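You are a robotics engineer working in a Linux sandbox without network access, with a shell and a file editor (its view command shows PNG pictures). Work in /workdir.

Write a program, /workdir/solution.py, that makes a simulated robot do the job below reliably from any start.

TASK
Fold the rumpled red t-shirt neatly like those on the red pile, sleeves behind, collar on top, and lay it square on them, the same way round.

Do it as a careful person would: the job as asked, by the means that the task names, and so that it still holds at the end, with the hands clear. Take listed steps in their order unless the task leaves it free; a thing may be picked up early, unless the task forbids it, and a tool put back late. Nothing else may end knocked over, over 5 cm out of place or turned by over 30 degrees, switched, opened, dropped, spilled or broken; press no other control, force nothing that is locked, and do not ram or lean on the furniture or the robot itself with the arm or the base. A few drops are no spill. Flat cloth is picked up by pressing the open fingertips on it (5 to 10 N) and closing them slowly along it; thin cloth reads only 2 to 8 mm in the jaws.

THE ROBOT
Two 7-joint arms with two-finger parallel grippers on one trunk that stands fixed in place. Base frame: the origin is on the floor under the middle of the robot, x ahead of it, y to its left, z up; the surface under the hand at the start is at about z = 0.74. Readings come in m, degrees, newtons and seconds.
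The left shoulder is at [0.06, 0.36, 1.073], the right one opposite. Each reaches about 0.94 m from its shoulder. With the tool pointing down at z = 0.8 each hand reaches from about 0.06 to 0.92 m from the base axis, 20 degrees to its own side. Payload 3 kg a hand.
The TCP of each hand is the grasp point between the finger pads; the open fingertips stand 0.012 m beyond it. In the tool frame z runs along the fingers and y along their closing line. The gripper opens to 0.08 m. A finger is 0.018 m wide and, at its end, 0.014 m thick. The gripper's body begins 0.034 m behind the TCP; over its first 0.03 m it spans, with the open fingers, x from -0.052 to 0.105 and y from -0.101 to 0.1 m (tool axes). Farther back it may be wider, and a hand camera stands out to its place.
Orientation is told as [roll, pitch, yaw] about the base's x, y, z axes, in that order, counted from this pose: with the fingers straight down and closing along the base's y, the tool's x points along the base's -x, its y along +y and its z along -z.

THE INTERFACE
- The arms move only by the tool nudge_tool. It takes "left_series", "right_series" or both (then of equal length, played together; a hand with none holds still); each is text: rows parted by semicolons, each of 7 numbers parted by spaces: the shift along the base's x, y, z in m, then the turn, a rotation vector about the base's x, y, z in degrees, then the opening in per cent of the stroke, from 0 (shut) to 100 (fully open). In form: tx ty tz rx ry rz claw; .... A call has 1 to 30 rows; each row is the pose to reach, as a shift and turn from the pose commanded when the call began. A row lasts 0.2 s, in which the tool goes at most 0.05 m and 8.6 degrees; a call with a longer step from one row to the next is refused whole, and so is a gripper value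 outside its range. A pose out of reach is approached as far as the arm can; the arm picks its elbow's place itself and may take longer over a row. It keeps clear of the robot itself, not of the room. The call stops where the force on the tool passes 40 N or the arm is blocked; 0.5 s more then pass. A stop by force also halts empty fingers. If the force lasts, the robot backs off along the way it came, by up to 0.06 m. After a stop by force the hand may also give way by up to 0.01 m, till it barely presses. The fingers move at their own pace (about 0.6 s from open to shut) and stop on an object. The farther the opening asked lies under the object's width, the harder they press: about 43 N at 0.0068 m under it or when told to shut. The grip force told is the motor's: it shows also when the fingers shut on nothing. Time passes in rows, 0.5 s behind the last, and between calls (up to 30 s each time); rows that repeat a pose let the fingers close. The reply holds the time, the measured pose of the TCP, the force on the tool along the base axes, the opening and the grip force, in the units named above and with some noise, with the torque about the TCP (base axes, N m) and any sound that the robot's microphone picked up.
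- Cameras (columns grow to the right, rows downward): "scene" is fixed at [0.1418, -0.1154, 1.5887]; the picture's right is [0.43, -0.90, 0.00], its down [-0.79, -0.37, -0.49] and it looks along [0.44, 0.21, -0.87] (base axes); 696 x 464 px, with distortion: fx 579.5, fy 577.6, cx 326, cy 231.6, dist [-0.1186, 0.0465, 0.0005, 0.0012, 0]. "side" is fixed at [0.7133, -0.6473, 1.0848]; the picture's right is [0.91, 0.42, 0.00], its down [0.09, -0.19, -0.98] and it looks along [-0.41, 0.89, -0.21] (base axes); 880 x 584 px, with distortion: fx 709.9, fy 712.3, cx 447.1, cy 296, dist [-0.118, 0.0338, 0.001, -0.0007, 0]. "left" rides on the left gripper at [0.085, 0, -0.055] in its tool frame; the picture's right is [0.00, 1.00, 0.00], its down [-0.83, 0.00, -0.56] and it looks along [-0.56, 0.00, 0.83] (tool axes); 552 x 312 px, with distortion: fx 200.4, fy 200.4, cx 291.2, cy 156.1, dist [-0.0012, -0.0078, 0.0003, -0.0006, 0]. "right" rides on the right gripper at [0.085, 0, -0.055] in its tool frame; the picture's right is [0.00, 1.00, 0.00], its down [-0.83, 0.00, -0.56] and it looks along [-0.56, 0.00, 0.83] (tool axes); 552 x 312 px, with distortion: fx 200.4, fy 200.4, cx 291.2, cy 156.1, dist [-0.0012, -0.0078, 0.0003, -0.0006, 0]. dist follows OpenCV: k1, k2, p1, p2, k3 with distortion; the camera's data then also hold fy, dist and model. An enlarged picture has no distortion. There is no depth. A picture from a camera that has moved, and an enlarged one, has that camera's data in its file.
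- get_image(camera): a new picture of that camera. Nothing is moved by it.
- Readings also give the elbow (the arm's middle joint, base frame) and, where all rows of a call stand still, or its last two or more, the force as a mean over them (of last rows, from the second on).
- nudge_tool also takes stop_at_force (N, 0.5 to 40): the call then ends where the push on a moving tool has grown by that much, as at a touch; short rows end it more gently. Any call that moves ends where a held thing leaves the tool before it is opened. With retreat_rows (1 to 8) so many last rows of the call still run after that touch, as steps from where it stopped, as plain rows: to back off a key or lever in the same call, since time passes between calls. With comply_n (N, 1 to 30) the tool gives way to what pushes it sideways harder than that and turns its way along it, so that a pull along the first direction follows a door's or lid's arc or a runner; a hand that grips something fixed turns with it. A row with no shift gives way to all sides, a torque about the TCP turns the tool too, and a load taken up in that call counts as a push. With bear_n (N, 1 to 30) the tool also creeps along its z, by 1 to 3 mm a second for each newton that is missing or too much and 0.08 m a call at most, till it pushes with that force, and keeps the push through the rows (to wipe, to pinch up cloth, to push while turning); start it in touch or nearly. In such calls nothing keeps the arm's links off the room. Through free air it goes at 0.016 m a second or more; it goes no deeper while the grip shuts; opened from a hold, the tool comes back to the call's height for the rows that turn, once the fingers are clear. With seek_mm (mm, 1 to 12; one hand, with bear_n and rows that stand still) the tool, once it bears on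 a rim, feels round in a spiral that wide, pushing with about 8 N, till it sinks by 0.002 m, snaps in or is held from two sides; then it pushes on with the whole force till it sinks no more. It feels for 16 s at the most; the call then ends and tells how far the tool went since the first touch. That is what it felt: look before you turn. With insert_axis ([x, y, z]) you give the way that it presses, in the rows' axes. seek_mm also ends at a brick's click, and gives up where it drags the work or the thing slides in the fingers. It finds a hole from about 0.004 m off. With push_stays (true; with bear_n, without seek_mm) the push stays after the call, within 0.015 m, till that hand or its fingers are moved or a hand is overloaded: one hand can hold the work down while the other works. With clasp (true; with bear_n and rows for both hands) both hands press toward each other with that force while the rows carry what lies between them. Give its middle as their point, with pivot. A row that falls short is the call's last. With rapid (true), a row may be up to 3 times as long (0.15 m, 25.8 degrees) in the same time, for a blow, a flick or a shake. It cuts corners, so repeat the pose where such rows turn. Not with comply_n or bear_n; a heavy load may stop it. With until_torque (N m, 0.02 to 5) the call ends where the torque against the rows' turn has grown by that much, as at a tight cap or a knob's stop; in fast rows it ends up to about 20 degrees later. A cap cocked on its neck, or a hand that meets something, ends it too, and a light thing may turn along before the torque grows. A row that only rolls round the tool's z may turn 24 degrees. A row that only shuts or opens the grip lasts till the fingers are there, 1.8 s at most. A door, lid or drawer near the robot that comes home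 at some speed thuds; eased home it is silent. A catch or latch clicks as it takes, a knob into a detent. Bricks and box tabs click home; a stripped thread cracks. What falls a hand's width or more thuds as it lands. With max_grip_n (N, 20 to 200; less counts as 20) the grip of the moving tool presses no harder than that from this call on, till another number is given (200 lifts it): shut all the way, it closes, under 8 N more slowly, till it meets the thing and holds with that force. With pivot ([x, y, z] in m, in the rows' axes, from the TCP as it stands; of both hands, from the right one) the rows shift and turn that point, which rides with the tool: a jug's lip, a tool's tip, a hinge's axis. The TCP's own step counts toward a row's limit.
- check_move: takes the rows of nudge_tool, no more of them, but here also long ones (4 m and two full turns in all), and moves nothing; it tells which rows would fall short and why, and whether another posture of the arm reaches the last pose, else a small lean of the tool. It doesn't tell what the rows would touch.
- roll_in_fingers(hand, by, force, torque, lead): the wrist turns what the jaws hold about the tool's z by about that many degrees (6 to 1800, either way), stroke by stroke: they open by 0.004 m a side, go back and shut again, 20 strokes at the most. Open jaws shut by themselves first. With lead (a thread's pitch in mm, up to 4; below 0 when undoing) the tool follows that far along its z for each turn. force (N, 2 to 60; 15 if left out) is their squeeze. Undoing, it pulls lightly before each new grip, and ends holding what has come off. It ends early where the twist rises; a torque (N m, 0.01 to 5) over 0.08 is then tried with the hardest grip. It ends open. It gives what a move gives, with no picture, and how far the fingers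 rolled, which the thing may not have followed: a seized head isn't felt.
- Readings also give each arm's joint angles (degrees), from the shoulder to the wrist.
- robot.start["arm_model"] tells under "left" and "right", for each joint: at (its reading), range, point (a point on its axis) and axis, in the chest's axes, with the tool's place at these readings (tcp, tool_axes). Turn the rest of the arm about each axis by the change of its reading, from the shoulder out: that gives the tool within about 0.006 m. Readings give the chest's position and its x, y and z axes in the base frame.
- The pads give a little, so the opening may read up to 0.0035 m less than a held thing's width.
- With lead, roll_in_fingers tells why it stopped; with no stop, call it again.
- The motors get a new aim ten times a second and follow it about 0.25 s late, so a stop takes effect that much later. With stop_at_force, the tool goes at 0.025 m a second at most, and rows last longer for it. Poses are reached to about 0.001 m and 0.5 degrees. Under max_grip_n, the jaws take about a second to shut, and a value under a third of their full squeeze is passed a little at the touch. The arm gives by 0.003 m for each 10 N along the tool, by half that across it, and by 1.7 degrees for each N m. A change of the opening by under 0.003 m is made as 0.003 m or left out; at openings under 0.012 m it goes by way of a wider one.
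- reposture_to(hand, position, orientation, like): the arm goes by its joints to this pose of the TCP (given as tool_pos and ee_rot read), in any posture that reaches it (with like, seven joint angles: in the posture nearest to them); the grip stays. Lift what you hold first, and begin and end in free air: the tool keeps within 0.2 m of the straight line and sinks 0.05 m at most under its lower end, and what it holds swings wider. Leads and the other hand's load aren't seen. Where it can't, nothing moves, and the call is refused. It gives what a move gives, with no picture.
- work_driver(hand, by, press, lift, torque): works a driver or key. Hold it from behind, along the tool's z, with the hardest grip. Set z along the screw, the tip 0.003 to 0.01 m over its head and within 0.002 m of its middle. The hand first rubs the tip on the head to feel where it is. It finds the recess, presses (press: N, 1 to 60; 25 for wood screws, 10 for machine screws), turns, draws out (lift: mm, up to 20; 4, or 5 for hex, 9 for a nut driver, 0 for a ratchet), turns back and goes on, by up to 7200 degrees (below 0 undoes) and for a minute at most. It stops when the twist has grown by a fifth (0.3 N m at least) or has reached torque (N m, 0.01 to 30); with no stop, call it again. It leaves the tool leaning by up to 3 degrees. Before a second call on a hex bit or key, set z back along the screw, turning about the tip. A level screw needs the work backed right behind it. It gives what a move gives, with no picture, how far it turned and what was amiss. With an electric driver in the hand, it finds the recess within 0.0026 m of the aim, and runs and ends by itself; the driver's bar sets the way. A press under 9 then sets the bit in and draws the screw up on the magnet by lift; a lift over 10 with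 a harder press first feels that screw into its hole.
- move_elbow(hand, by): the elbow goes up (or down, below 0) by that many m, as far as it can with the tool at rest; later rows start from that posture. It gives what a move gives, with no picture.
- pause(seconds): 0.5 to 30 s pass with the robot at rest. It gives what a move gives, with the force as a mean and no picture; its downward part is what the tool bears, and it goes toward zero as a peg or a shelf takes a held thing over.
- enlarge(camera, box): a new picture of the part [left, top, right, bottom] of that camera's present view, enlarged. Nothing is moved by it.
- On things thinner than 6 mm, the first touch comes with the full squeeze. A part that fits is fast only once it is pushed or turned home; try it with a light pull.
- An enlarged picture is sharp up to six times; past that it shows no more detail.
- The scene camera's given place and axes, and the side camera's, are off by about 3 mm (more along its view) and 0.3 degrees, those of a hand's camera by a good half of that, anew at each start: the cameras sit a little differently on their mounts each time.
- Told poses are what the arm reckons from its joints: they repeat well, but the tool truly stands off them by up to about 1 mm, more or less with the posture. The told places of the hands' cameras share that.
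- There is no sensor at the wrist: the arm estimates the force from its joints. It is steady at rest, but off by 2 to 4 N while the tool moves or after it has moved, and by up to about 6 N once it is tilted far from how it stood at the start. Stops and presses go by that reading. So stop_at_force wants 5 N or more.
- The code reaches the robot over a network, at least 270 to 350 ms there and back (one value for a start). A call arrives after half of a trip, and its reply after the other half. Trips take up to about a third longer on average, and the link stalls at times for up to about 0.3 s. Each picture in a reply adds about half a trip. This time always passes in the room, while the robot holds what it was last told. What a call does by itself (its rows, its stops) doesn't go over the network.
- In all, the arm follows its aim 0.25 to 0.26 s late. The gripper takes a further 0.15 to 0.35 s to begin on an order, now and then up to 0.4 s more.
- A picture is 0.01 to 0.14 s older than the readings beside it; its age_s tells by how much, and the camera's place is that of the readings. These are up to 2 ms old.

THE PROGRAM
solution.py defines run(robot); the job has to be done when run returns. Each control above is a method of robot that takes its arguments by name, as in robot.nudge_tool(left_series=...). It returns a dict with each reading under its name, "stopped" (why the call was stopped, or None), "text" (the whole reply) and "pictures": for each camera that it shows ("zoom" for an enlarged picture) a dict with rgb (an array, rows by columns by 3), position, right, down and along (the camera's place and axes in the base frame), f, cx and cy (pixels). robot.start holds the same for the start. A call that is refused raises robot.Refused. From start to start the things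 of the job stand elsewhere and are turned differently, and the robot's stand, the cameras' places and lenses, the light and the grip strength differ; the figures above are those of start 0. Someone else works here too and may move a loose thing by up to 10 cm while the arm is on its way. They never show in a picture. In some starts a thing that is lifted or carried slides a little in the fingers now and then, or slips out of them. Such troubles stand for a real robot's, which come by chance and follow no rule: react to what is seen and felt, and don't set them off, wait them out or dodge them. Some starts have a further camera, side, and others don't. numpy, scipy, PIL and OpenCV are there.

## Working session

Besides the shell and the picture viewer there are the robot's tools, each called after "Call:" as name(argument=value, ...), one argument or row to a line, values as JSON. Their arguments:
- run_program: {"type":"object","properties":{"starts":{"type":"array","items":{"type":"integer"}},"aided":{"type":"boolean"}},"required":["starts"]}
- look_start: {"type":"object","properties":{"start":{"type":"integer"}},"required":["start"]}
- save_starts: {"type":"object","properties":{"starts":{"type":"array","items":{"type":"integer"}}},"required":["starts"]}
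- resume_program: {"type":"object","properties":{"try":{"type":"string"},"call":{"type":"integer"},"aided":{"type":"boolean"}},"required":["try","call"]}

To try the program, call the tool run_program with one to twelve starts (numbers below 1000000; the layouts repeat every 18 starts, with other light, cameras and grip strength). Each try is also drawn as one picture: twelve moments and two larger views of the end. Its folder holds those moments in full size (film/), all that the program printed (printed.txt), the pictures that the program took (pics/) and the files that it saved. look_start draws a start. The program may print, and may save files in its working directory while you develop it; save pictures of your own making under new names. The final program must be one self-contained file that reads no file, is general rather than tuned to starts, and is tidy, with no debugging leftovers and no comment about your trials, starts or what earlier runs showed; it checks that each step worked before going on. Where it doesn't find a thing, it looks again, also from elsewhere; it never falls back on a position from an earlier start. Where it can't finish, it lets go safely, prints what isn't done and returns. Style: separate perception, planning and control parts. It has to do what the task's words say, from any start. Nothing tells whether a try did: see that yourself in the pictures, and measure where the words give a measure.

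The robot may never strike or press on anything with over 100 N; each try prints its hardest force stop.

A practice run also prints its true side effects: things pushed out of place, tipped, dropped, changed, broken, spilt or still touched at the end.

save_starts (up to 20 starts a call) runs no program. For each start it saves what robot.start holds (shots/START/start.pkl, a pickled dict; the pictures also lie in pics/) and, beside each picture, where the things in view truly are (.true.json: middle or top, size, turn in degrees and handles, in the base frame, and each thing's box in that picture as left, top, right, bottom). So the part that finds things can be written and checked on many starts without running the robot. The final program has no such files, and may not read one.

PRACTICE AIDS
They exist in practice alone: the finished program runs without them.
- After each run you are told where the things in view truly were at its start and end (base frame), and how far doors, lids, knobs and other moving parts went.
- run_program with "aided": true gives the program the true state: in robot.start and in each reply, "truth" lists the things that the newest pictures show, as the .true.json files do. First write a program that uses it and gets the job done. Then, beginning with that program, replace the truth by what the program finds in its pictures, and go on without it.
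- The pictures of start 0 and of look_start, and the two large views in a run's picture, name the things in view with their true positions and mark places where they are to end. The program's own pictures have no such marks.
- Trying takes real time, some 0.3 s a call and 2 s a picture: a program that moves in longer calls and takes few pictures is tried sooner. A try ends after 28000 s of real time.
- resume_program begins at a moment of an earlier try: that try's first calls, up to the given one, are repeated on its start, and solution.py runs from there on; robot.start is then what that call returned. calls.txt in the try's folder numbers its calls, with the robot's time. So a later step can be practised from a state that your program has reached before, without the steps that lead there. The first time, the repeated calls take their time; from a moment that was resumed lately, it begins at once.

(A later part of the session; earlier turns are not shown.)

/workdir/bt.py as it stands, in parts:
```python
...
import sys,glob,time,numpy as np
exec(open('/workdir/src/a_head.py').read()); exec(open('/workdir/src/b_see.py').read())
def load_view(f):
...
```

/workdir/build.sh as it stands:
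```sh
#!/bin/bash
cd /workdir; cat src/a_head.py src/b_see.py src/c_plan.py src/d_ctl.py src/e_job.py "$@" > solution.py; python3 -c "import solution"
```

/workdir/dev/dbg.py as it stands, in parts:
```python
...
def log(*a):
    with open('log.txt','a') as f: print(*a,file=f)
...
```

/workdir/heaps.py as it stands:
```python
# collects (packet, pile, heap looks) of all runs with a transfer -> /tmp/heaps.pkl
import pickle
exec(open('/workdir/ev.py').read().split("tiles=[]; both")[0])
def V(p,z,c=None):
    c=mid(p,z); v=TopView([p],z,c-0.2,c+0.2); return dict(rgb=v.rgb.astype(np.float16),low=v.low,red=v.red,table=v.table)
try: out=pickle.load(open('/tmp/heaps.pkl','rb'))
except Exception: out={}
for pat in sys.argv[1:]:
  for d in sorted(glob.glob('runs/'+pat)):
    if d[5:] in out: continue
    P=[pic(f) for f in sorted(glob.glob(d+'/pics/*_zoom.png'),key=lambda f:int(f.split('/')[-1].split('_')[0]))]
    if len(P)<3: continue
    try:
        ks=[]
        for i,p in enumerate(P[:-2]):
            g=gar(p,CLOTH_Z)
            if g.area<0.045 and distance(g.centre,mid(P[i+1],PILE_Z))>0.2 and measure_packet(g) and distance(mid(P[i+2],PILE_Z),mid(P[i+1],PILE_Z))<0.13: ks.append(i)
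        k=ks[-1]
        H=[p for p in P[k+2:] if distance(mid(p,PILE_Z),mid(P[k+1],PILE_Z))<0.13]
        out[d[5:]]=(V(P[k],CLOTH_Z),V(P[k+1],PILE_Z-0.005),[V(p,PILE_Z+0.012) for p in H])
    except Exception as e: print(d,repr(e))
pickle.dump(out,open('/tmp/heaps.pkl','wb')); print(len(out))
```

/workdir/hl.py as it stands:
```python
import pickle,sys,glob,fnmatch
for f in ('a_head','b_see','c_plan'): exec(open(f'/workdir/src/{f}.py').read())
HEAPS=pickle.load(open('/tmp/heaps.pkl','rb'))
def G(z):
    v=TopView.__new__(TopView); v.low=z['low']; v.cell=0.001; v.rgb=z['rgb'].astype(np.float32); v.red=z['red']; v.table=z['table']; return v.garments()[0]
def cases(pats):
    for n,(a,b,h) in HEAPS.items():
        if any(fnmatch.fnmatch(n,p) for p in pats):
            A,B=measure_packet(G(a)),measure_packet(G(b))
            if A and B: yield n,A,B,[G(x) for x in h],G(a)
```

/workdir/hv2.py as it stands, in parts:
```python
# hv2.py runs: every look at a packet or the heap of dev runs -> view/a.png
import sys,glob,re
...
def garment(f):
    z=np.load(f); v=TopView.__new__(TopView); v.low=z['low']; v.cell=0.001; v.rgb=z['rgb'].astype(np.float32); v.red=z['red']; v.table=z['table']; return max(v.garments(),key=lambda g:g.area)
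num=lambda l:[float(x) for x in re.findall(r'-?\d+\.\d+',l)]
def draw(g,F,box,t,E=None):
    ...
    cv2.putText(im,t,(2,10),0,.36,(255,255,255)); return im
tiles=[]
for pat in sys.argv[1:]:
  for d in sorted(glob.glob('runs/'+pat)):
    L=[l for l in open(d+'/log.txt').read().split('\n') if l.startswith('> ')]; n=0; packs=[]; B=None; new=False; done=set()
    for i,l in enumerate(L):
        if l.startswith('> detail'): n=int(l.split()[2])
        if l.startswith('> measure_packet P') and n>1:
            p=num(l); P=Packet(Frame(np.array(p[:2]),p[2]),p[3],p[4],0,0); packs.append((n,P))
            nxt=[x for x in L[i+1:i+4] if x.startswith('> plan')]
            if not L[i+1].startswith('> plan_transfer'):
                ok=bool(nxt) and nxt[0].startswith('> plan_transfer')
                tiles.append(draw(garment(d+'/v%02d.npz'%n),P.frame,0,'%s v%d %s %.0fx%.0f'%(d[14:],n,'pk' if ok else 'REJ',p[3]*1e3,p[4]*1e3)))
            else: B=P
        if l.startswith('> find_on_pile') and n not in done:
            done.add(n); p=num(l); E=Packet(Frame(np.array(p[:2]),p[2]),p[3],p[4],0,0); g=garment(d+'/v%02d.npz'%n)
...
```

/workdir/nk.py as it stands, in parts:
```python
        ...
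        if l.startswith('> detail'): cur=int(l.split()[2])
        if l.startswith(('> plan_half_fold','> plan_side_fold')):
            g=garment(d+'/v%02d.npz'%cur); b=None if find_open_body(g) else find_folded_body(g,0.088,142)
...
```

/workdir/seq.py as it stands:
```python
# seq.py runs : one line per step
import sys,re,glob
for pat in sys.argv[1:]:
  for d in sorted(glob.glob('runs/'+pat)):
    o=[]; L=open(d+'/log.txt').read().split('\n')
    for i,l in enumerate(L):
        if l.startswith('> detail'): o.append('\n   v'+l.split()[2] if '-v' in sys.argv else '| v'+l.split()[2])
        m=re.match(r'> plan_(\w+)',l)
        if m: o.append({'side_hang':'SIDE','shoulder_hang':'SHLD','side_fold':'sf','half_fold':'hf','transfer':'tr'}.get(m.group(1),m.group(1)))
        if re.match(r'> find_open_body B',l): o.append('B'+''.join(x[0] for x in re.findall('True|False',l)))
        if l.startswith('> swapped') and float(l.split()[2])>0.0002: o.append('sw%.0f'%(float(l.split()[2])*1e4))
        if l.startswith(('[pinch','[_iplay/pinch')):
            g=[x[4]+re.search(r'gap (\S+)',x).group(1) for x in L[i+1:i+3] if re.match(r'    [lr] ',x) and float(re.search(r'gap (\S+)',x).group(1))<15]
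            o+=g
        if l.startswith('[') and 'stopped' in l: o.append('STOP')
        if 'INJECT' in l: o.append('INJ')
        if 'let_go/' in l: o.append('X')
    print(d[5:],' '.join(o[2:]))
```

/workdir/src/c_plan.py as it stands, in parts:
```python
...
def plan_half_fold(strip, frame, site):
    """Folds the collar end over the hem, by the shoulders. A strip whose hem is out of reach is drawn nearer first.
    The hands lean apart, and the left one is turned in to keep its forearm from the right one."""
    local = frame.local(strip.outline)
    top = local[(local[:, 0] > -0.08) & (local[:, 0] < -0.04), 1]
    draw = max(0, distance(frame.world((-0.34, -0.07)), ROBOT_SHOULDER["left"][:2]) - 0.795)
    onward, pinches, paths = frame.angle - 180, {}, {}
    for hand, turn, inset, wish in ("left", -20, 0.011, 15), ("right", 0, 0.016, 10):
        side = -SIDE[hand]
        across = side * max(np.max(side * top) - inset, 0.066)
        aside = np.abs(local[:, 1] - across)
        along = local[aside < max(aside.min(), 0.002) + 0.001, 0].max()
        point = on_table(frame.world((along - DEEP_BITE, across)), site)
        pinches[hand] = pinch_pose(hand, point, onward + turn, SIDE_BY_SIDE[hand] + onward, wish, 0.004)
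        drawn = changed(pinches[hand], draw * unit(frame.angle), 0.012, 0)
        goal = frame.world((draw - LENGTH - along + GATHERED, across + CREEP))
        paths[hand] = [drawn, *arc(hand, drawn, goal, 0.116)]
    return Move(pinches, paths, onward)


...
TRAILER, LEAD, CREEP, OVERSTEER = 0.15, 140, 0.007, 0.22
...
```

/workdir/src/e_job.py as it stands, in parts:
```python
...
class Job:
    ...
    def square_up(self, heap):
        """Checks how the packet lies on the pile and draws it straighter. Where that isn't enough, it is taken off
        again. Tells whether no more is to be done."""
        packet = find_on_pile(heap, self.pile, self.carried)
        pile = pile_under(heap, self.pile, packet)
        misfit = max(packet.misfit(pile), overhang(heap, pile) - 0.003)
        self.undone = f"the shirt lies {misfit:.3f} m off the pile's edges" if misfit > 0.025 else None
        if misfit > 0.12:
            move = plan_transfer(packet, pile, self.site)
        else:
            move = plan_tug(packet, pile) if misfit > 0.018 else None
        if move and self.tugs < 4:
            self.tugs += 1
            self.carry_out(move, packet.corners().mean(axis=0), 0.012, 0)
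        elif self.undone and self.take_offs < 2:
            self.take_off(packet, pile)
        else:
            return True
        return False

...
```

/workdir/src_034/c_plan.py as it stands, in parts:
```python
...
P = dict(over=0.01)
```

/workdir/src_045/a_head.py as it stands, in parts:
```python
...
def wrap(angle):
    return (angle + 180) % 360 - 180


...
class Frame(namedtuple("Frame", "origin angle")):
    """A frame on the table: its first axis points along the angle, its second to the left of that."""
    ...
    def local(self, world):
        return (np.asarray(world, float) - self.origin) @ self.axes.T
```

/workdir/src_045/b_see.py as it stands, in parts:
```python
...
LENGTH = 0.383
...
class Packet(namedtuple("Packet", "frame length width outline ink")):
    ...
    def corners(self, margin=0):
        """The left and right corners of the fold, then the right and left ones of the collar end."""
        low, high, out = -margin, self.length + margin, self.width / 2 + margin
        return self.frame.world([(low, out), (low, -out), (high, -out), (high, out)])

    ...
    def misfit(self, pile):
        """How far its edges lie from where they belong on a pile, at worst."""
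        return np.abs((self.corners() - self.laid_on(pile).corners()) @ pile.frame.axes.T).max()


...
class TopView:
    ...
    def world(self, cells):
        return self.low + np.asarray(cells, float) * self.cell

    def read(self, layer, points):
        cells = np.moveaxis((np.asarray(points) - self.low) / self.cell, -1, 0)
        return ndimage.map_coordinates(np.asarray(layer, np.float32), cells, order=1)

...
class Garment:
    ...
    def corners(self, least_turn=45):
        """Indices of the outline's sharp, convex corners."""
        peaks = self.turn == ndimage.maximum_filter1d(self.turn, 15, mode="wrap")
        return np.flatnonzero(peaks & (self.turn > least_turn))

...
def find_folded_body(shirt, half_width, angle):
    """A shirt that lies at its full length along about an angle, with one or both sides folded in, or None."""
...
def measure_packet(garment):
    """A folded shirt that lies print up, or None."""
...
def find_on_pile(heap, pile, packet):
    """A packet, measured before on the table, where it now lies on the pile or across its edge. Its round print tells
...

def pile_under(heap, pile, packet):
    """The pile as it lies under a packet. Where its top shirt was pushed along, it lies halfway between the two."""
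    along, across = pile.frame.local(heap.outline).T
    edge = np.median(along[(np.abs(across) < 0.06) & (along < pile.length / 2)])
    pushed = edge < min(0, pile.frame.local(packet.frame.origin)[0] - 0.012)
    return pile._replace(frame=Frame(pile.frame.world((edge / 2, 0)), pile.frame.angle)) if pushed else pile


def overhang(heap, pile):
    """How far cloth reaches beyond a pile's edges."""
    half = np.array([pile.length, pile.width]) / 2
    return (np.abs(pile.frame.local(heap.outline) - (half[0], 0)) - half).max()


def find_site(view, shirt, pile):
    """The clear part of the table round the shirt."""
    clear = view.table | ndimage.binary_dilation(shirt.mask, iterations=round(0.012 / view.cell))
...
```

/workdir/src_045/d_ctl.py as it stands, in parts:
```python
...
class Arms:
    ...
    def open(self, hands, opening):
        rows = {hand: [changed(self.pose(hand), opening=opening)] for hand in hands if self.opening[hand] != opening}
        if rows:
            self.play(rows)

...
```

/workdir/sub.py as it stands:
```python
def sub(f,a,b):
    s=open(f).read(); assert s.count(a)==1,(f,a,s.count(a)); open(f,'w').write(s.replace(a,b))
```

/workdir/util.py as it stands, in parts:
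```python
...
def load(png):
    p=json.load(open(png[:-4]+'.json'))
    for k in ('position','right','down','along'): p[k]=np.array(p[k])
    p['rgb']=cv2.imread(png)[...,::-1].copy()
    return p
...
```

```bash
cd /workdir; cat > first.py <<'E'
# first.py layouts pats: first placement of dev runs from their logs -> view/a.png
src=open('hv2.py').read(); exec(src.split("tiles=[]")[0].replace('S=640','S=700'))
lay=[int(x) for x in sys.argv[1].split(',')]; tiles=[]
for pat in sys.argv[2:]:
  for d in sorted(glob.glob('runs/'+pat)):
    k=int(d[14:])%18
    if k not in lay or not glob.glob(d+'/log.txt'): continue
    L=[l for l in open(d+'/log.txt').read().split('\n') if l.startswith('> ')]; packs=[]; armed=False
    for i,l in enumerate(L):
        if l.startswith('> detail'): n=int(l.split()[2])
        if l.startswith('> measure_packet P'): packs.append(n)
        if l.startswith('> plan_transfer') and len(packs)>1: armed=packs[-2:]
        if l.startswith('> find_on_pile') and armed:
            A,B=(measure_packet(garment(d+'/v%02d.npz'%j)) for j in armed); g=garment(d+'/v%02d.npz'%n); E=find_on_pile(g,B,A); armed=False
            c=B.frame.local(E.corners())
            tiles.append((k,d,draw(g,B.frame,0,'%s/%s L%d t%.0f a%.0f l%.0f'%(d[6:8],d[14:],k,B.frame.angle-A.frame.angle,wrap(E.frame.angle-B.frame.angle),A.length*1e3),E)))
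tiles=[t[2] for t in sorted(tiles,key=lambda t:t[:2])]
C=9; tiles+=[tiles[0]*0]*(-len(tiles)%C if len(tiles)>C else 0)
cv2.imwrite('view/a.png',np.vstack([np.hstack(tiles[i:i+C]) for i in range(0,len(tiles),C)])[...,::-1])
E
python3 first.py 6,9,13,1,7,0,14,16,8 '036_*' '043_*' '045_*' '046_*'; python3 -c "
import cv2;print(cv2.imread('/workdir/view/a.png').shape)"
```

```text
(1015, 1701, 3)
```

View /workdir/view/a.png

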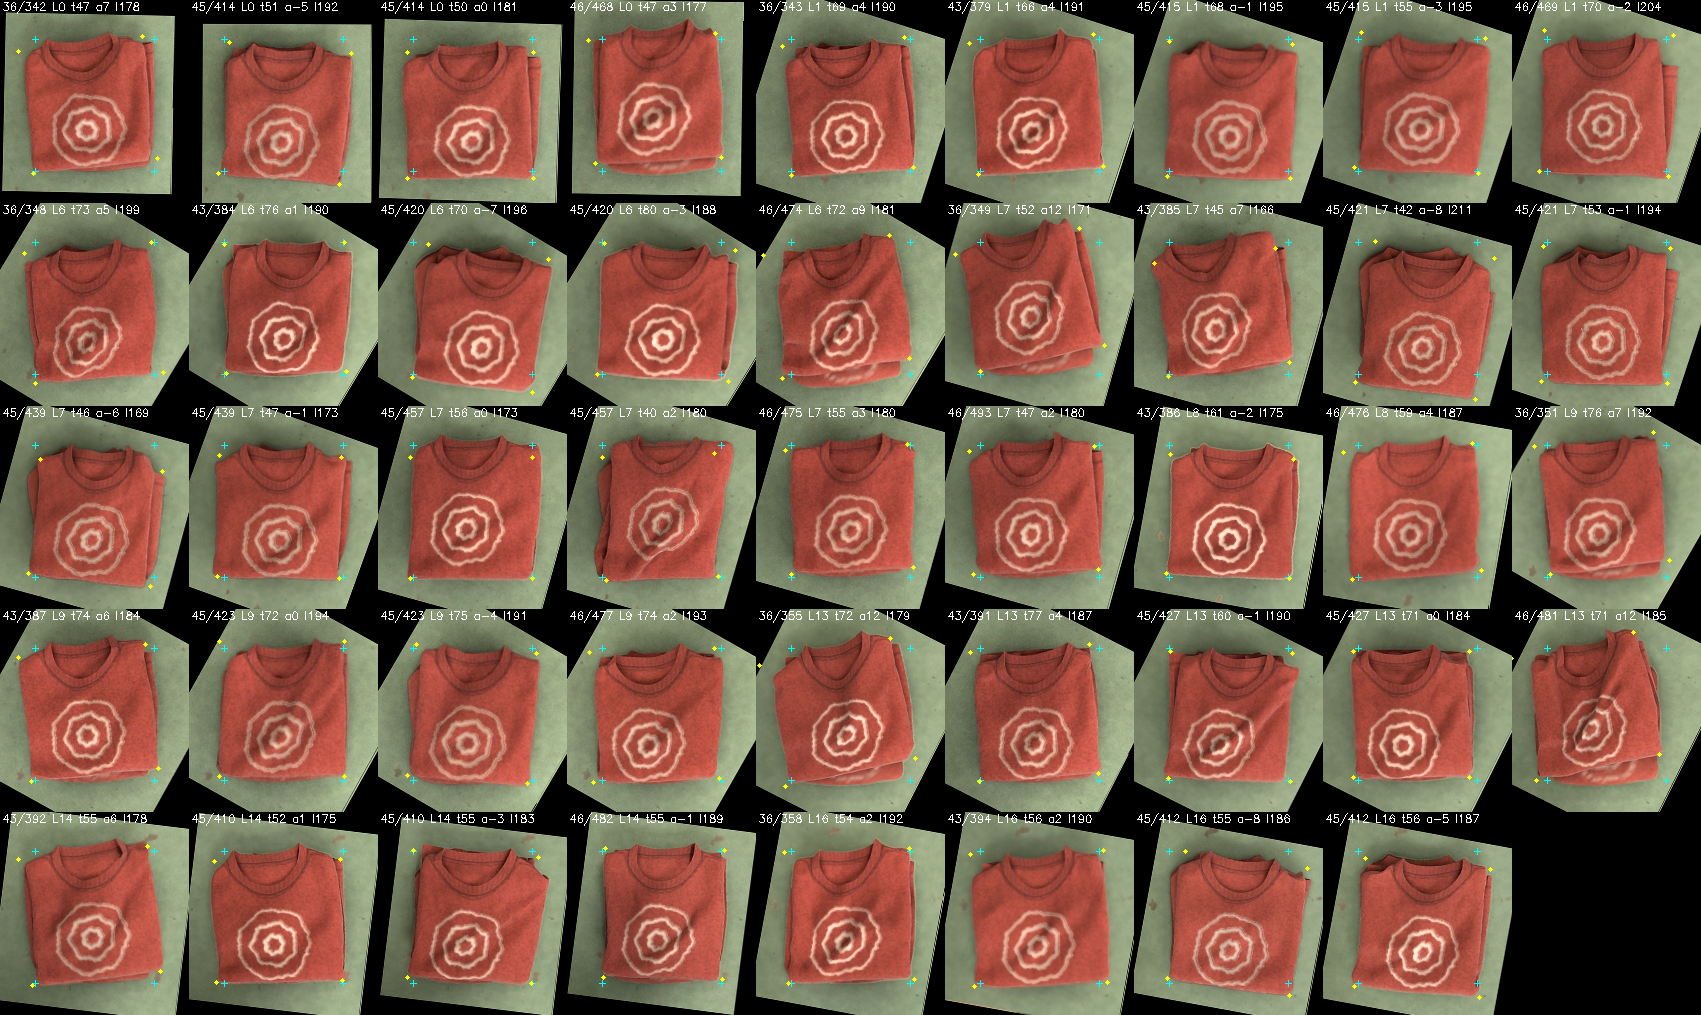

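```bash
cd /workdir; python3 seq.py '046_start471'; python3 - <<'E'
import numpy as np,cv2
exec(open('hv2.py').read().split("num=")[0])
T=[]
for v in range(3,13):
    g=garment(f'runs/046_start471/v{v:02d}.npz'); a,b=np.meshgrid(np.arange(0.3,-0.3,-0.0018),np.arange(0.3,-0.3,-0.0018),indexing='ij'); w=g.centre+np.stack([a,b],-1)
    c=((w-g.view.low)*1000).astype(np.float32); im=np.clip(cv2.remap(g.view.rgb*(190/np.percentile(g.view.rgb[g.mask,0],80)),c[...,1],c[...,0],cv2.INTER_LINEAR),0,255).astype(np.uint8); cv2.putText(im,f'v{v}',(2,12),0,.5,(255,255,255)); T.append(im)
cv2.imwrite('view/a.png',np.vstack([np.hstack(T[:5]),np.hstack(T[5:])])[...,::-1])
E
```

```text
046_start471 SIDE l2.4 r2.6 | v3 SHLD l2.7 r3.2 | v4 BFF SIDE l3.5 r2.9 | v5 BFF SHLD l2.1 r2.2 | v6 BFF SIDE l3.4 r2.6 | v7 BFF SHLD l3.4 r2.2 | v8 BFF SIDE l2.6 r3.4 | v9 BFF SHLD l2.2 r2.4 | v10 BFF SIDE l2.9 r2.4 | v11 BFF SHLD l2.4 r2.4 | v12 BTT sf l2.4 r2.6 | v13 sf l2.6 r2.6 | v14 hf l2.9 r2.7 | v15 | v16 tr l4.5 | v17
```

View /workdir/view/a.png

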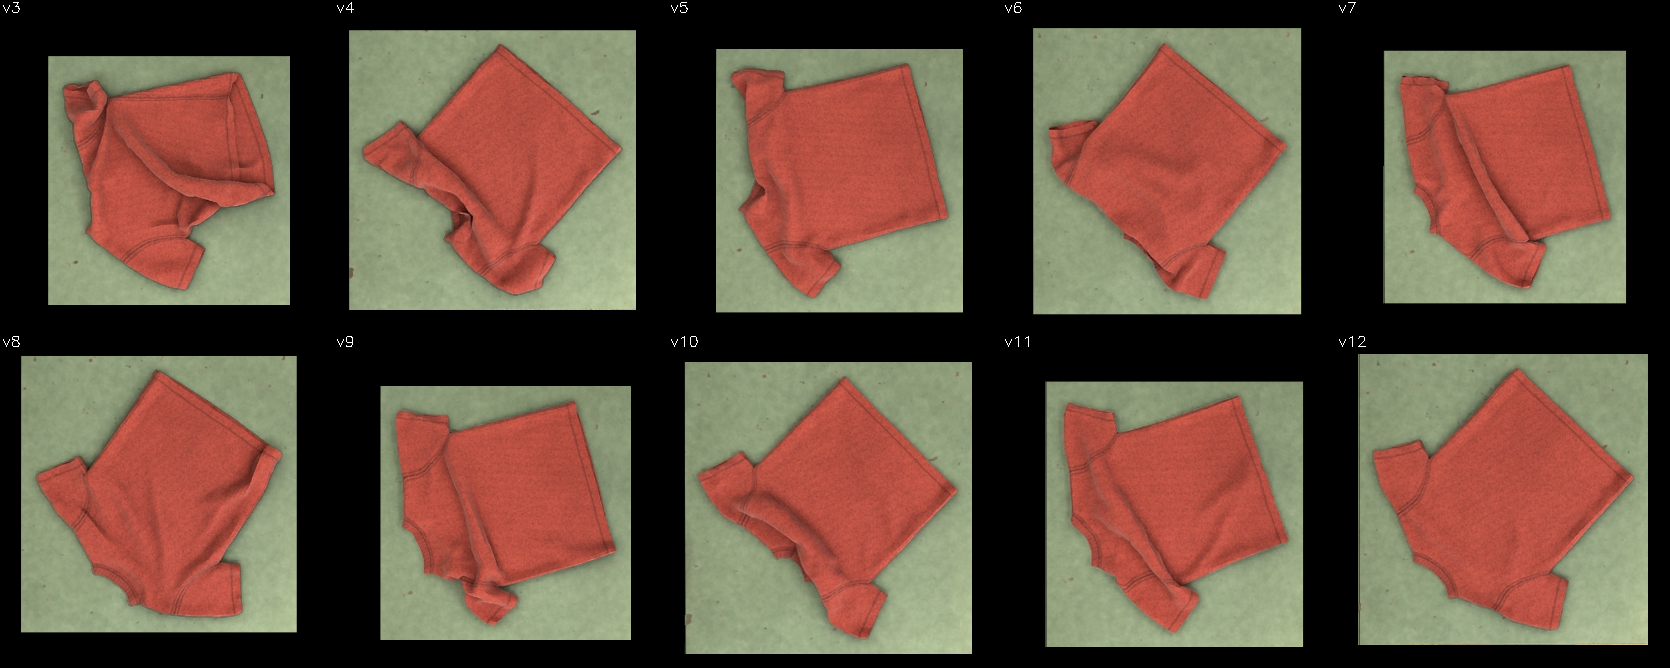

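```bash
cd /workdir; python3 heaps.py '046_*' '044_*'; cat > pu.py <<'E'
exec(open('/workdir/hl.py').read())
for n,A,B,H,pk in cases(['03[6-9]*','04*']):
  for j,g in enumerate(H):
    E=find_on_pile(g,B,A); along,across=B.frame.local(g.outline).T; f=(np.abs(across)<0.06)&(along<B.length/2)
    if f.sum()<5: continue
    slope,edge=np.polyfit(across[f],along[f],1); res=np.std(along[f]-edge-slope*across[f]); o=B.frame.local(E.frame.origin)[0]
    if edge<o-0.008: print(n,j,'L%d'%(int(n[9:])%18),'edge %.0f med %.0f slope %.1f res %.1f packet %.0f a %.0f'%(edge*1e3,np.median(along[f])*1e3,-np.degrees(slope),res*1e3,o*1e3,wrap(E.frame.angle-B.frame.angle)))
E
python3 pu.py
```

```text
94
036_start346 0 L4 edge 4 med 3 slope 1.0 res 1.8 packet 12 a 1
036_start349 0 L7 edge 4 med 2 slope 5.7 res 1.7 packet 22 a 12
036_start351 0 L9 edge 0 med -0 slope 1.3 res 1.7 packet 14 a 7
036_start355 0 L13 edge -3 med -4 slope 2.9 res 1.6 packet 12 a 12
039_start371 0 L11 edge 4 med 3 slope 0.8 res 1.7 packet 57 a -2
044_start397 0 L1 edge -1 med -1 slope 1.7 res 1.7 packet 10 a 3
044_start403 0 L7 edge 4 med 2 slope 8.0 res 1.8 packet 41 a 13
046_start468 0 L0 edge -0 med -1 slope 2.7 res 1.7 packet 16 a 4
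046_start474 0 L6 edge -12 med -14 slope 7.2 res 1.6 packet 9 a 9
046_start481 0 L13 edge -3 med -4 slope 3.3 res 1.6 packet 19 a 12
```

```bash
cd /workdir; python3 - <<'E'
exec(open('sub.py').read())
s=open('src/b_see.py').read(); a=s.index('def pile_under'); b=s.index('def overhang')
s=s[:a]+'''def pile_under(heap, pile, packet):
    """The pile as it lies under a packet. Where its fold shows, that tells how far the packet has dragged its top
    shirt along; the shirts below have followed less."""
    along, across = pile.frame.local(heap.outline).T
    fold = (np.abs(across) < 0.06) & (along < pile.length / 2)
    if fold.sum() < 40:
        return pile
    slope, edge = np.polyfit(across[fold], along[fold], 1)
    straight = np.std(along[fold] - slope * across[fold]) < 0.003
    if not straight or edge > pile.frame.local(packet.frame.origin)[0] - 0.012:
        return pile
    origin = pile.frame.world(0.7 * min(edge - 0.004, 0) * np.array([1, -0.4]))
    return pile._replace(frame=Frame(origin, pile.frame.angle - 0.7 * np.degrees(slope)))


'''+s[b:]
open('src/b_see.py','w').write(s)
sub('src/e_job.py','''        pile = pile_under(heap, self.pile, packet)
''','''        pile = self.pile = pile_under(heap, self.pile, packet)
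''')
E
cat > pu.py <<'E'
exec(open('/workdir/hl.py').read())
for n,A,B,H,pk in cases(['03[6-9]*','04*']):
  for j,g in enumerate(H):
    E=find_on_pile(g,B,A); P=pile_under(g,B,E)
    if P is not B or j: print(n,j,'L%d'%(int(n[9:])%18),(B.frame.local(P.frame.origin)*1e3).round(),'%.1f'%(P.frame.angle-B.frame.angle),'mis %.0f over %.0f'%(E.misfit(P)*1e3,overhang(g,P)*1e3))
    B=P
E
python3 pu.py
```

```text
036_start349 0 L7 [-0.  0.] 4.0 mis 35 over 30
036_start349 1 L7 [0. 0.] 0.0 mis 7 over 12
036_start351 0 L9 [-3.  1.] 0.9 mis 25 over 15
036_start351 1 L9 [0. 0.] 0.0 mis 8 over 15
036_start355 0 L13 [-5.  2.] 2.0 mis 33 over 28
036_start355 1 L13 [0. 0.] 0.0 mis 9 over 13
039_start361 1 L1 [0. 0.] 0.0 mis 8 over -1
039_start361 2 L1 [0. 0.] 0.0 mis 9 over -2
039_start361 3 L1 [0. 0.] 0.0 mis 10 over -2
039_start361 4 L1 [0. 0.] 0.0 mis 9 over -2
039_start361 5 L1 [0. 0.] 0.0 mis 10 over -1
039_start361 6 L1 [0. 0.] 0.0 mis 9 over -1
039_start361 7 L1 [0. 0.] 0.0 mis 9 over -2
039_start361 8 L1 [0. 0.] 0.0 mis 9 over -2
039_start361 9 L1 [0. 0.] 0.0 mis 9 over -2
039_start361 10 L1 [0. 0.] 0.0 mis 9 over -2
039_start361 11 L1 [0. 0.] 0.0 mis 9 over -2
039_start361 12 L1 [0. 0.] 0.0 mis 9 over -2
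039_start361 13 L1 [0. 0.] 0.0 mis 10 over -2
039_start361 14 L1 [0. 0.] 0.0 mis 10 over -2
039_start361 15 L1 [0. 0.] 0.0 mis 9 over -2
039_start371 0 L11 [-0.  0.] 0.6 mis 61 over 42
039_start371 1 L11 [0. 0.] 0.0 mis 9 over 15
043_start385 1 L7 [0. 0.] 0.0 mis 5 over 11
043_start386 1 L8 [0. 0.] 0.0 mis 11 over 9
044_start396 1 L0 [0. 0.] 0.0 mis 12 over 11
044_start397 1 L1 [0. 0.] 0.0 mis 3 over 12
044_start397 2 L1 [0. 0.] 0.0 mis 8 over 8
044_start398 1 L2 [0. 0.] 0.0 mis 10 over 18
044_start400 1 L4 [0. 0.] 0.0 mis 5 over 16
044_start403 0 L7 [0. 0.] 5.6 mis 53 over 47
044_start403 1 L7 [0. 0.] 0.0 mis 50 over 45
044_start403 2 L7 [0. 0.] 0.0 mis 49 over 44
044_start403 3 L7 [0. 0.] 0.0 mis 45 over 44
044_start403 4 L7 [0. 0.] 0.0 mis 63 over 37
044_start405 1 L9 [0. 0.] 0.0 mis 14 over 11
044_start406 1 L10 [0. 0.] 0.0 mis 13 over 13
044_start406 2 L10 [0. 0.] 0.0 mis 17 over 50
044_start406 3 L10 [0. 0.] 0.0 mis 35 over 53
044_start406 4 L10 [0. 0.] 0.0 mis 37 over 52
046_start468 0 L0 [-3.  1.] 1.9 mis 22 over 30
046_start468 1 L0 [0. 0.] 0.0 mis 12 over 21
046_start474 0 L6 [-11.   4.] 5.1 mis 26 over 20
046_start474 1 L6 [0. 0.] 0.0 mis 24 over 29
046_start480 1 L12 [0. 0.] 0.0 mis 5 over 14
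046_start481 0 L13 [-5.  2.] 2.3 mis 40 over 31
046_start481 1 L13 [0. 0.] 0.0 mis 7 over 13
```

```bash
cd /workdir; python3 - <<'E'
s=open('src/b_see.py').read(); a=s.index('def pile_under'); b=s.index('def overhang')
s=s[:a]+'''def pile_under(heap, pile, packet):
    """The pile as it lies under a packet. Where its fold shows, that tells how far the packet has dragged its top
    shirt along; the shirts below have followed less."""
    along, across = pile.frame.local(heap.outline).T
    fold = (np.abs(across) < 0.055) & (along < 0.02) & (packet.frame.local(heap.outline)[:, 0] < -0.008)
    if fold.sum() * heap.STEP < 0.095:
        return pile
    slope, edge = np.polyfit(across[fold], along[fold], 1)
    if np.std(along[fold] - slope * across[fold]) > 0.003:
        return pile
    origin = pile.frame.world(0.7 * min(edge - 0.004, 0) * np.array([1, -0.4]))
    return pile._replace(frame=Frame(origin, pile.frame.angle - 0.7 * np.degrees(slope)))


'''+s[b:]
open('src/b_see.py','w').write(s)
E
sed -i 's/if P is not B or j:/if P is not B:/' pu.py; python3 pu.py; python3 hv.py -1 036_start349 044_start403 044_start397 036_start346 046_start468 036_start355 039_start371 036_start351; python3 -c "
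import cv2;i=cv2.imread('/workdir/view/a.png');cv2.imwrite('/workdir/view/a.png',i)"
```

```text
036_start349 0 L7 [-0.  0.] 3.9 mis 35 over 30
036_start351 0 L9 [-3.  1.] 1.7 mis 25 over 15
039_start371 0 L11 [-0.  0.] 0.6 mis 61 over 42
044_start397 0 L1 [-4.  1.] 2.0 mis 15 over 19
044_start403 0 L7 [-0.  0.] 5.8 mis 53 over 47
046_start468 0 L0 [-3.  1.] 2.0 mis 22 over 30
046_start474 0 L6 [-11.   5.] 5.1 mis 26 over 21
046_start481 0 L13 [-5.  2.] 2.5 mis 40 over 32
```

View /workdir/view/a.png

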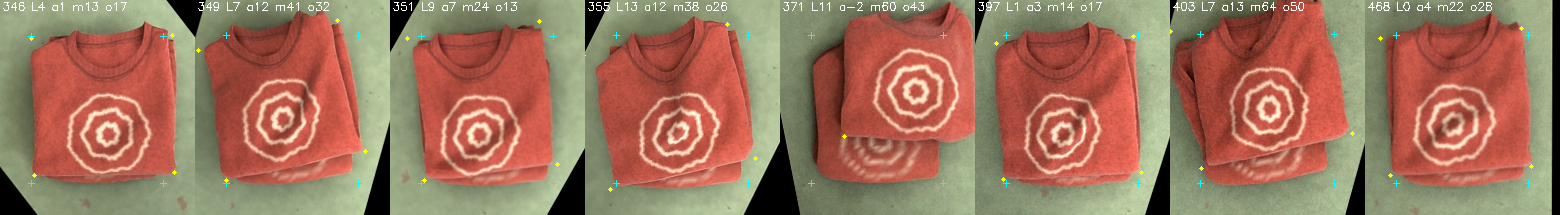

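```bash
cd /workdir; cat > hs.py <<'E'
# hs.py pats: strip -> packet -> heap pictures and widths for dev runs
src=open('hv2.py').read(); exec(src.split("tiles=[]")[0].replace('S=640','S=700'))
import pickle
out=[]
for pat in sys.argv[1:]:
  for d in sorted(glob.glob('runs/'+pat)):
    if not glob.glob(d+'/log.txt'): continue
    L=[l for l in open(d+'/log.txt').read().split('\n') if l.startswith('> ')]; strip=None; packs=[]; armed=False
    for i,l in enumerate(L):
        if l.startswith('> detail'): n=int(l.split()[2])
        if l.startswith('> plan_half_fold'): strip=(n,num(l))
        if l.startswith('> measure_packet P'): packs.append(n)
        if l.startswith('> plan_transfer') and len(packs)>1: armed=packs[-2:]
        if l.startswith('> find_on_pile') and armed:
            if strip and strip[0]==armed[0]-1: out.append((d,strip[0],*armed,n))
            armed=False
pickle.dump(out,open('/tmp/hs.pkl','wb')); print(len(out))
E
python3 hs.py '036_*' '043_*' '045_*' '046_*'; cat > hs2.py <<'E'
src=open('hv2.py').read(); exec(src.split("tiles=[]")[0].replace('S=640','S=700'))
import pickle
R=[]
def edges(l,a,b):
    m=(l[:,0]>a)&(l[:,0]<b); return np.median(l[m&(l[:,1]>0.04),1]),np.median(l[m&(l[:,1]<-0.04),1])
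def steps(g,F,a0,a1):
    # shadow lines inside the left and right outline
    sh=ndimage.gaussian_filter(np.log(g.view.rgb[...,0]+5),0.7); l=F.local(g.outline); res=[]
    for s in (1,-1):
        best=(0,0)
        al=np.linspace(a0,a1,25); m=(l[:,1]*s>0.04)&(l[:,0]>a0-0.01)&(l[:,0]<a1+0.01); k,c=np.polyfit(l[m,0],s*l[m,1],1)
        for dd in np.arange(0.005,0.032,0.001):
            for sl in np.arange(-0.2,0.21,0.04):
                y=c+k*al-dd+sl*(al-al.mean()); 
                if (c+k*al-y).min()<0.004: continue
                f=lambda o:g.view.read(sh,F.world(np.c_[al,s*(y+o)]))
                v=np.minimum(np.minimum(f(-0.002)-f(0.0005),0.15),np.minimum(f(0.003)-f(0.0005)+0.03,0.15)).mean()
                best=max(best,(v,dd))
        res.append(best[1] if best[0]>0.035 else 0)
    return res
for d,s,p,b,h in pickle.load(open('/tmp/hs.pkl','rb')):
    S,P,B,H=(garment(d+'/v%02d.npz'%j) for j in (s,p,b,h)); body=find_folded_body(S,0.0875,142); A,Bp=measure_packet(P),measure_packet(B)
    if not body: continue
    l=body.frame.local(S.outline); t=edges(l,-0.08,-0.04); m=edges(l,-0.21,-0.17); e=edges(l,-0.345,-0.305)
    E=find_on_pile(H,Bp,A); sp=steps(P,A.frame,0.09,0.145); sh=steps(H,E.frame,0.09,0.145)
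    R.append((int(d[14:])%18,d[6:8]+'/'+d[14:],*(1e3*np.array([t[0]-t[1],m[0]-m[1],e[0]-e[1],(t[0]+t[1])/2,(m[0]+m[1])/2,(e[0]+e[1])/2,*sp,*sh])),Bp.frame.angle-A.frame.angle,wrap(A.frame.angle-body.frame.angle+180)))
for r in sorted(R): print('L%2d %s W t%3.0f m%3.0f h%3.0f | c t%3.0f m%3.0f h%3.0f | pk L%3.0f R%3.0f | heap L%3.0f R%3.0f | turn %2.0f skew %.0f'%r)
pickle.dump(R,open('/tmp/hs2.pkl','wb'))
E
python3 hs2.py
```

```text
59
L 0 36/342 W t173 m167 h163 | c t -1 m -0 h  5 | pk L  0 R  0 | heap L  0 R  7 | turn 47 skew -4
L 0 45/414 W t165 m171 h171 | c t -5 m -2 h  0 | pk L  0 R  8 | heap L  0 R 12 | turn 50 skew -3
L 0 45/414 W t173 m163 h152 | c t -1 m -6 h-10 | pk L  0 R  0 | heap L  0 R  0 | turn 51 skew -3
L 0 46/468 W t164 m173 h173 | c t  4 m -0 h -0 | pk L 10 R  0 | heap L  7 R  0 | turn 47 skew -2
L 1 36/343 W t165 m168 h168 | c t -2 m -1 h -1 | pk L  0 R  5 | heap L  0 R 10 | turn 69 skew -4
L 1 43/379 W t171 m174 h164 | c t  1 m -0 h  2 | pk L  0 R  0 | heap L  0 R  0 | turn 66 skew -3
L 1 45/415 W t170 m166 h165 | c t  6 m  3 h -5 | pk L 12 R  0 | heap L  0 R  0 | turn 55 skew -2
L 1 45/415 W t175 m173 h170 | c t -1 m -1 h  1 | pk L  0 R  0 | heap L  0 R  0 | turn 68 skew -6
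L 1 46/469 W t171 m170 h165 | c t -4 m -2 h  5 | pk L  0 R 10 | heap L  0 R 16 | turn 70 skew -6
L 2 36/344 W t175 m181 h174 | c t  3 m -2 h  1 | pk L  0 R  6 | heap L  0 R  8 | turn 26 skew -5
L 2 45/416 W t170 m177 h171 | c t  0 m -1 h  2 | pk L  6 R  0 | heap L  0 R  0 | turn 23 skew -3
L 2 45/416 W t173 m174 h168 | c t -1 m  1 h -2 | pk L  0 R  0 | heap L  0 R  0 | turn 25 skew -2
L 3 36/345 W t169 m174 h177 | c t -0 m  1 h -0 | pk L 11 R  0 | heap L  0 R  0 | turn 41 skew 1
L 3 46/471 W t163 m159 h167 | c t 11 m  8 h  1 | pk L 14 R  0 | heap L  9 R  0 | turn 39 skew 2
L 4 36/346 W t173 m174 h171 | c t -2 m -1 h  2 | pk L  0 R  0 | heap L  0 R  0 | turn 11 skew -4
L 4 45/418 W t174 m174 h170 | c t  0 m -0 h  1 | pk L  0 R  0 | heap L  0 R  0 | turn 16 skew -6
L 5 43/383 W t163 m159 h161 | c t  2 m  0 h -7 | pk L  7 R  0 | heap L  0 R  0 | turn 27 skew -4
L 6 36/348 W t164 m167 h171 | c t  7 m  2 h -2 | pk L  7 R  0 | heap L  7 R  0 | turn 73 skew 3
L 6 43/384 W t165 m162 h166 | c t -1 m -2 h -3 | pk L  5 R  0 | heap L  7 R  0 | turn 76 skew -0
L 6 45/420 W t174 m166 h170 | c t -1 m  0 h -1 | pk L  0 R  0 | heap L 10 R  0 | turn 70 skew -0
L 6 45/420 W t174 m171 h159 | c t -4 m -1 h  8 | pk L  0 R  9 | heap L  0 R 11 | turn 80 skew -1
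L 6 46/474 W t175 m180 h175 | c t  6 m  2 h -1 | pk L  0 R  0 | heap L  0 R  0 | turn 72 skew 2
L 7 36/349 W t173 m176 h151 | c t  1 m -1 h 12 | pk L  0 R 12 | heap L  0 R 12 | turn 52 skew -6
L 7 43/385 W t171 m173 h149 | c t -0 m  1 h 11 | pk L  0 R  0 | heap L  0 R  7 | turn 45 skew -3
L 7 45/421 W t166 m163 h149 | c t  5 m  6 h 13 | pk L  0 R  5 | heap L 10 R  5 | turn 42 skew -1
L 7 45/421 W t168 m168 h144 | c t -9 m -2 h 16 | pk L  0 R 13 | heap L  0 R 12 | turn 53 skew -4
L 7 45/439 W t160 m164 h150 | c t-12 m -1 h 13 | pk L  0 R 23 | heap L 10 R 13 | turn 46 skew -3
L 7 45/439 W t170 m172 h155 | c t -4 m -0 h  9 | pk L  0 R  6 | heap L  0 R  9 | turn 47 skew 3
L 7 45/457 W t171 m164 h153 | c t  6 m  6 h 11 | pk L  0 R  0 | heap L 13 R  0 | turn 40 skew 5
L 7 45/457 W t174 m171 h159 | c t  5 m  1 h  1 | pk L  0 R  0 | heap L  0 R  0 | turn 56 skew -8
L 7 46/475 W t175 m172 h162 | c t  0 m -2 h -7 | pk L  0 R  0 | heap L  0 R  0 | turn 55 skew -9
L 7 46/493 W t174 m171 h160 | c t -3 m  1 h  6 | pk L  0 R 10 | heap L  0 R 10 | turn 47 skew -4
L 8 43/386 W t172 m168 h163 | c t -1 m  1 h  6 | pk L  0 R  0 | heap L  0 R  6 | turn 61 skew -6
L 8 46/476 W t178 m173 h170 | c t  3 m  0 h -0 | pk L  0 R  0 | heap L  0 R  0 | turn 59 skew -4
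L 9 36/351 W t167 m167 h163 | c t  7 m  2 h -6 | pk L  0 R  0 | heap L  0 R  0 | turn 76 skew 3
L 9 43/387 W t171 m176 h174 | c t -1 m  0 h -0 | pk L  0 R  0 | heap L  0 R  6 | turn 74 skew -3
L 9 45/423 W t162 m166 h156 | c t  7 m  2 h -2 | pk L  0 R  0 | heap L 10 R  0 | turn 75 skew -0
L 9 45/423 W t167 m179 h170 | c t  2 m -0 h  2 | pk L  0 R  0 | heap L  0 R  0 | turn 72 skew 1
L 9 46/477 W t173 m171 h167 | c t  8 m  1 h -0 | pk L  5 R  0 | heap L  0 R  0 | turn 74 skew 0
L10 36/352 W t177 m166 h161 | c t  3 m  4 h  7 | pk L  0 R  0 | heap L  0 R  8 | turn 39 skew -3
L11 43/389 W t157 m161 h159 | c t  6 m  6 h  8 | pk L  0 R  0 | heap L  0 R  7 | turn 38 skew -4
L11 46/479 W t171 m178 h173 | c t  6 m -0 h  1 | pk L  0 R  0 | heap L  0 R  0 | turn 33 skew -4
L12 43/390 W t171 m170 h168 | c t  7 m  1 h -0 | pk L  0 R  0 | heap L  0 R  0 | turn 44 skew -3
L12 46/480 W t173 m175 h174 | c t  2 m -0 h  1 | pk L  0 R  0 | heap L  0 R  0 | turn 46 skew -5
L13 36/355 W t176 m179 h176 | c t -2 m -2 h  1 | pk L  0 R  0 | heap L  0 R  8 | turn 72 skew -3
L13 43/391 W t166 m163 h163 | c t -2 m -4 h -0 | pk L  0 R  0 | heap L  0 R  0 | turn 77 skew -8
L13 45/427 W t162 m158 h157 | c t  7 m  4 h -6 | pk L  0 R  0 | heap L  0 R  7 | turn 71 skew 2
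L13 45/427 W t166 m165 h160 | c t  4 m  1 h -7 | pk L  8 R  0 | heap L  8 R  0 | turn 60 skew 4
L13 46/481 W t168 m178 h171 | c t  5 m -1 h  2 | pk L  0 R  0 | heap L  0 R  6 | turn 71 skew -2
L14 43/392 W t173 m174 h172 | c t  4 m  0 h  1 | pk L 17 R  0 | heap L  7 R  0 | turn 55 skew -5
L14 45/410 W t171 m167 h159 | c t 12 m  3 h -7 | pk L  8 R  0 | heap L  0 R  0 | turn 55 skew 2
L14 45/410 W t174 m172 h170 | c t  1 m -1 h  1 | pk L  0 R  0 | heap L  0 R  0 | turn 52 skew -5
L14 46/482 W t168 m166 h164 | c t  1 m  1 h  6 | pk L  0 R  0 | heap L  0 R  0 | turn 55 skew -4
L15 36/357 W t174 m172 h167 | c t  2 m  0 h  3 | pk L  0 R  0 | heap L  0 R  0 | turn 35 skew -0
L16 36/358 W t168 m173 h171 | c t  3 m  1 h  0 | pk L  6 R  0 | heap L  0 R  0 | turn 54 skew -2
L16 43/394 W t181 m181 h179 | c t -2 m -3 h -1 | pk L  0 R  0 | heap L  0 R  0 | turn 56 skew -1
L16 45/412 W t168 m175 h178 | c t -7 m -4 h  0 | pk L  0 R  6 | heap L  0 R  7 | turn 56 skew 3
L16 45/412 W t172 m168 h168 | c t -1 m -1 h  1 | pk L  0 R  0 | heap L  6 R  0 | turn 55 skew -3
L17 43/395 W t175 m176 h173 | c t  6 m  1 h  1 | pk L  0 R  0 | heap L  0 R  0 | turn 24 skew 1
```

```bash
cd /workdir; python3 - <<'E'
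exec(open('sub.py').read())
sub('src/c_plan.py','''    top = local[(local[:, 0] > -0.08) & (local[:, 0] < -0.04), 1]
''','''    top, hem = (local[np.abs(local[:, 0] - along) < 0.02, 1] for along in (-0.06, 0.06 - LENGTH))
    offset = np.clip((hem.min() + hem.max() - top.min() - top.max()) / 2, -0.02, 0.02)
''')
sub('src/c_plan.py','across + CREEP))','across + offset + CREEP))')
sub('src/c_plan.py','''    """Folds the collar end over the hem, by the shoulders. A strip whose hem is out of reach is drawn nearer first.
    The hands lean apart, and the left one is turned in to keep its forearm from the right one."""''','''    """Folds the collar end over the hem by the shoulders, middle on middle. A strip whose hem is out of reach is drawn
    nearer first. The hands lean apart, and the left one is turned in to keep its forearm from the right one."""''')
E
./build.sh dev/dbg.py; awk 'length>120' src/*.py; python3 dry.py 046_start474 | tail -5 | cut -c1-150; cat st.py | head -20
```

```text
  File "/workdir/solution.py", line 1256, in run
  File "/workdir/solution.py", line 1234, in advance
  File "/workdir/dry.py", line 22, in lp
EXC StopIteration()
   all     gap 0.161 HH ey 0.38 ty 0.49 err 0.000 lim 11 l7 low 0.019
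# st.py runs: the looks before the second side fold, the half fold and the transfer -> view/a.png
exec(open('/workdir/ev.py').read().split("tiles=[]; both")[0])
def gar2(p,z):
    c=mid(p,z); return TopView([p],z,c-0.3,c+0.3).garments()[0]
def draw(g,F,lo,hi,half,t,S=620):
    a,b=np.meshgrid(np.arange(hi,lo,-1/S),np.arange(half,-half,-1/S),indexing='ij'); w=F.world(np.stack([a,b],-1))
    rgb=g.view.rgb*(190/np.percentile(g.view.rgb[g.mask,0],80)); c=((w-g.view.low)*1000).astype(np.float32)
    im=np.clip(cv2.remap(rgb,c[...,1],c[...,0],cv2.INTER_CUBIC),0,255).astype(np.uint8)
    cv2.putText(im,t,(3,12),0,.42,(255,255,255)); return im
tiles=[]
for pat in sys.argv[1:]:
  for d in sorted(glob.glob('runs/'+pat)):
    P=[pic(f) for f in sorted(glob.glob(d+'/pics/*_zoom.png'),key=lambda f:int(f.split('/')[-1].split('_')[0]))]
    last=mid(P[-1],PILE_Z); k=[i for i,p in enumerate(P) if distance(mid(p,PILE_Z),last)>0.13][-1]
    s,pk=gar2(P[k-1],CLOTH_Z),gar2(P[k],CLOTH_Z); b=find_folded_body(s,0.0875,142); A=measure_packet(pk)
    if not b: continue
    F=Frame(b.frame.world((-0.19,0)),b.frame.angle+180)
    tiles.append(np.vstack([draw(s,F,-0.215,0.22,0.12,d[10:]),draw(pk,F,-0.05,0.22,0.12,'%.0fx%.0f'%(A.length*1e3,A.width*1e3))]))
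C=12; tiles+=[tiles[0]*0]*(-len(tiles)%C if len(tiles)>C else 0)
cv2.imwrite('view/a.png',np.vstack([np.hstack(tiles[i:i+C]) for i in range(0,len(tiles),C)])[...,::-1])
```

```bash
cd /workdir; python3 dry.py 046_start481 | tail -2 | cut -c1-150; python3 dry.py 046_start469 | tail -2 | cut -c1-150; cp -r src src_047
```

```text
The shirt lies folded on the pile.
   all     gap 0.156 HH ey 0.38 ty 0.52 err 0.000 lim 12 l7 low 0.019
The shirt lies folded on the pile.
   all     gap 0.156 HH ey 0.38 ty 0.51 err 0.000 lim 22 l7 low 0.019
```

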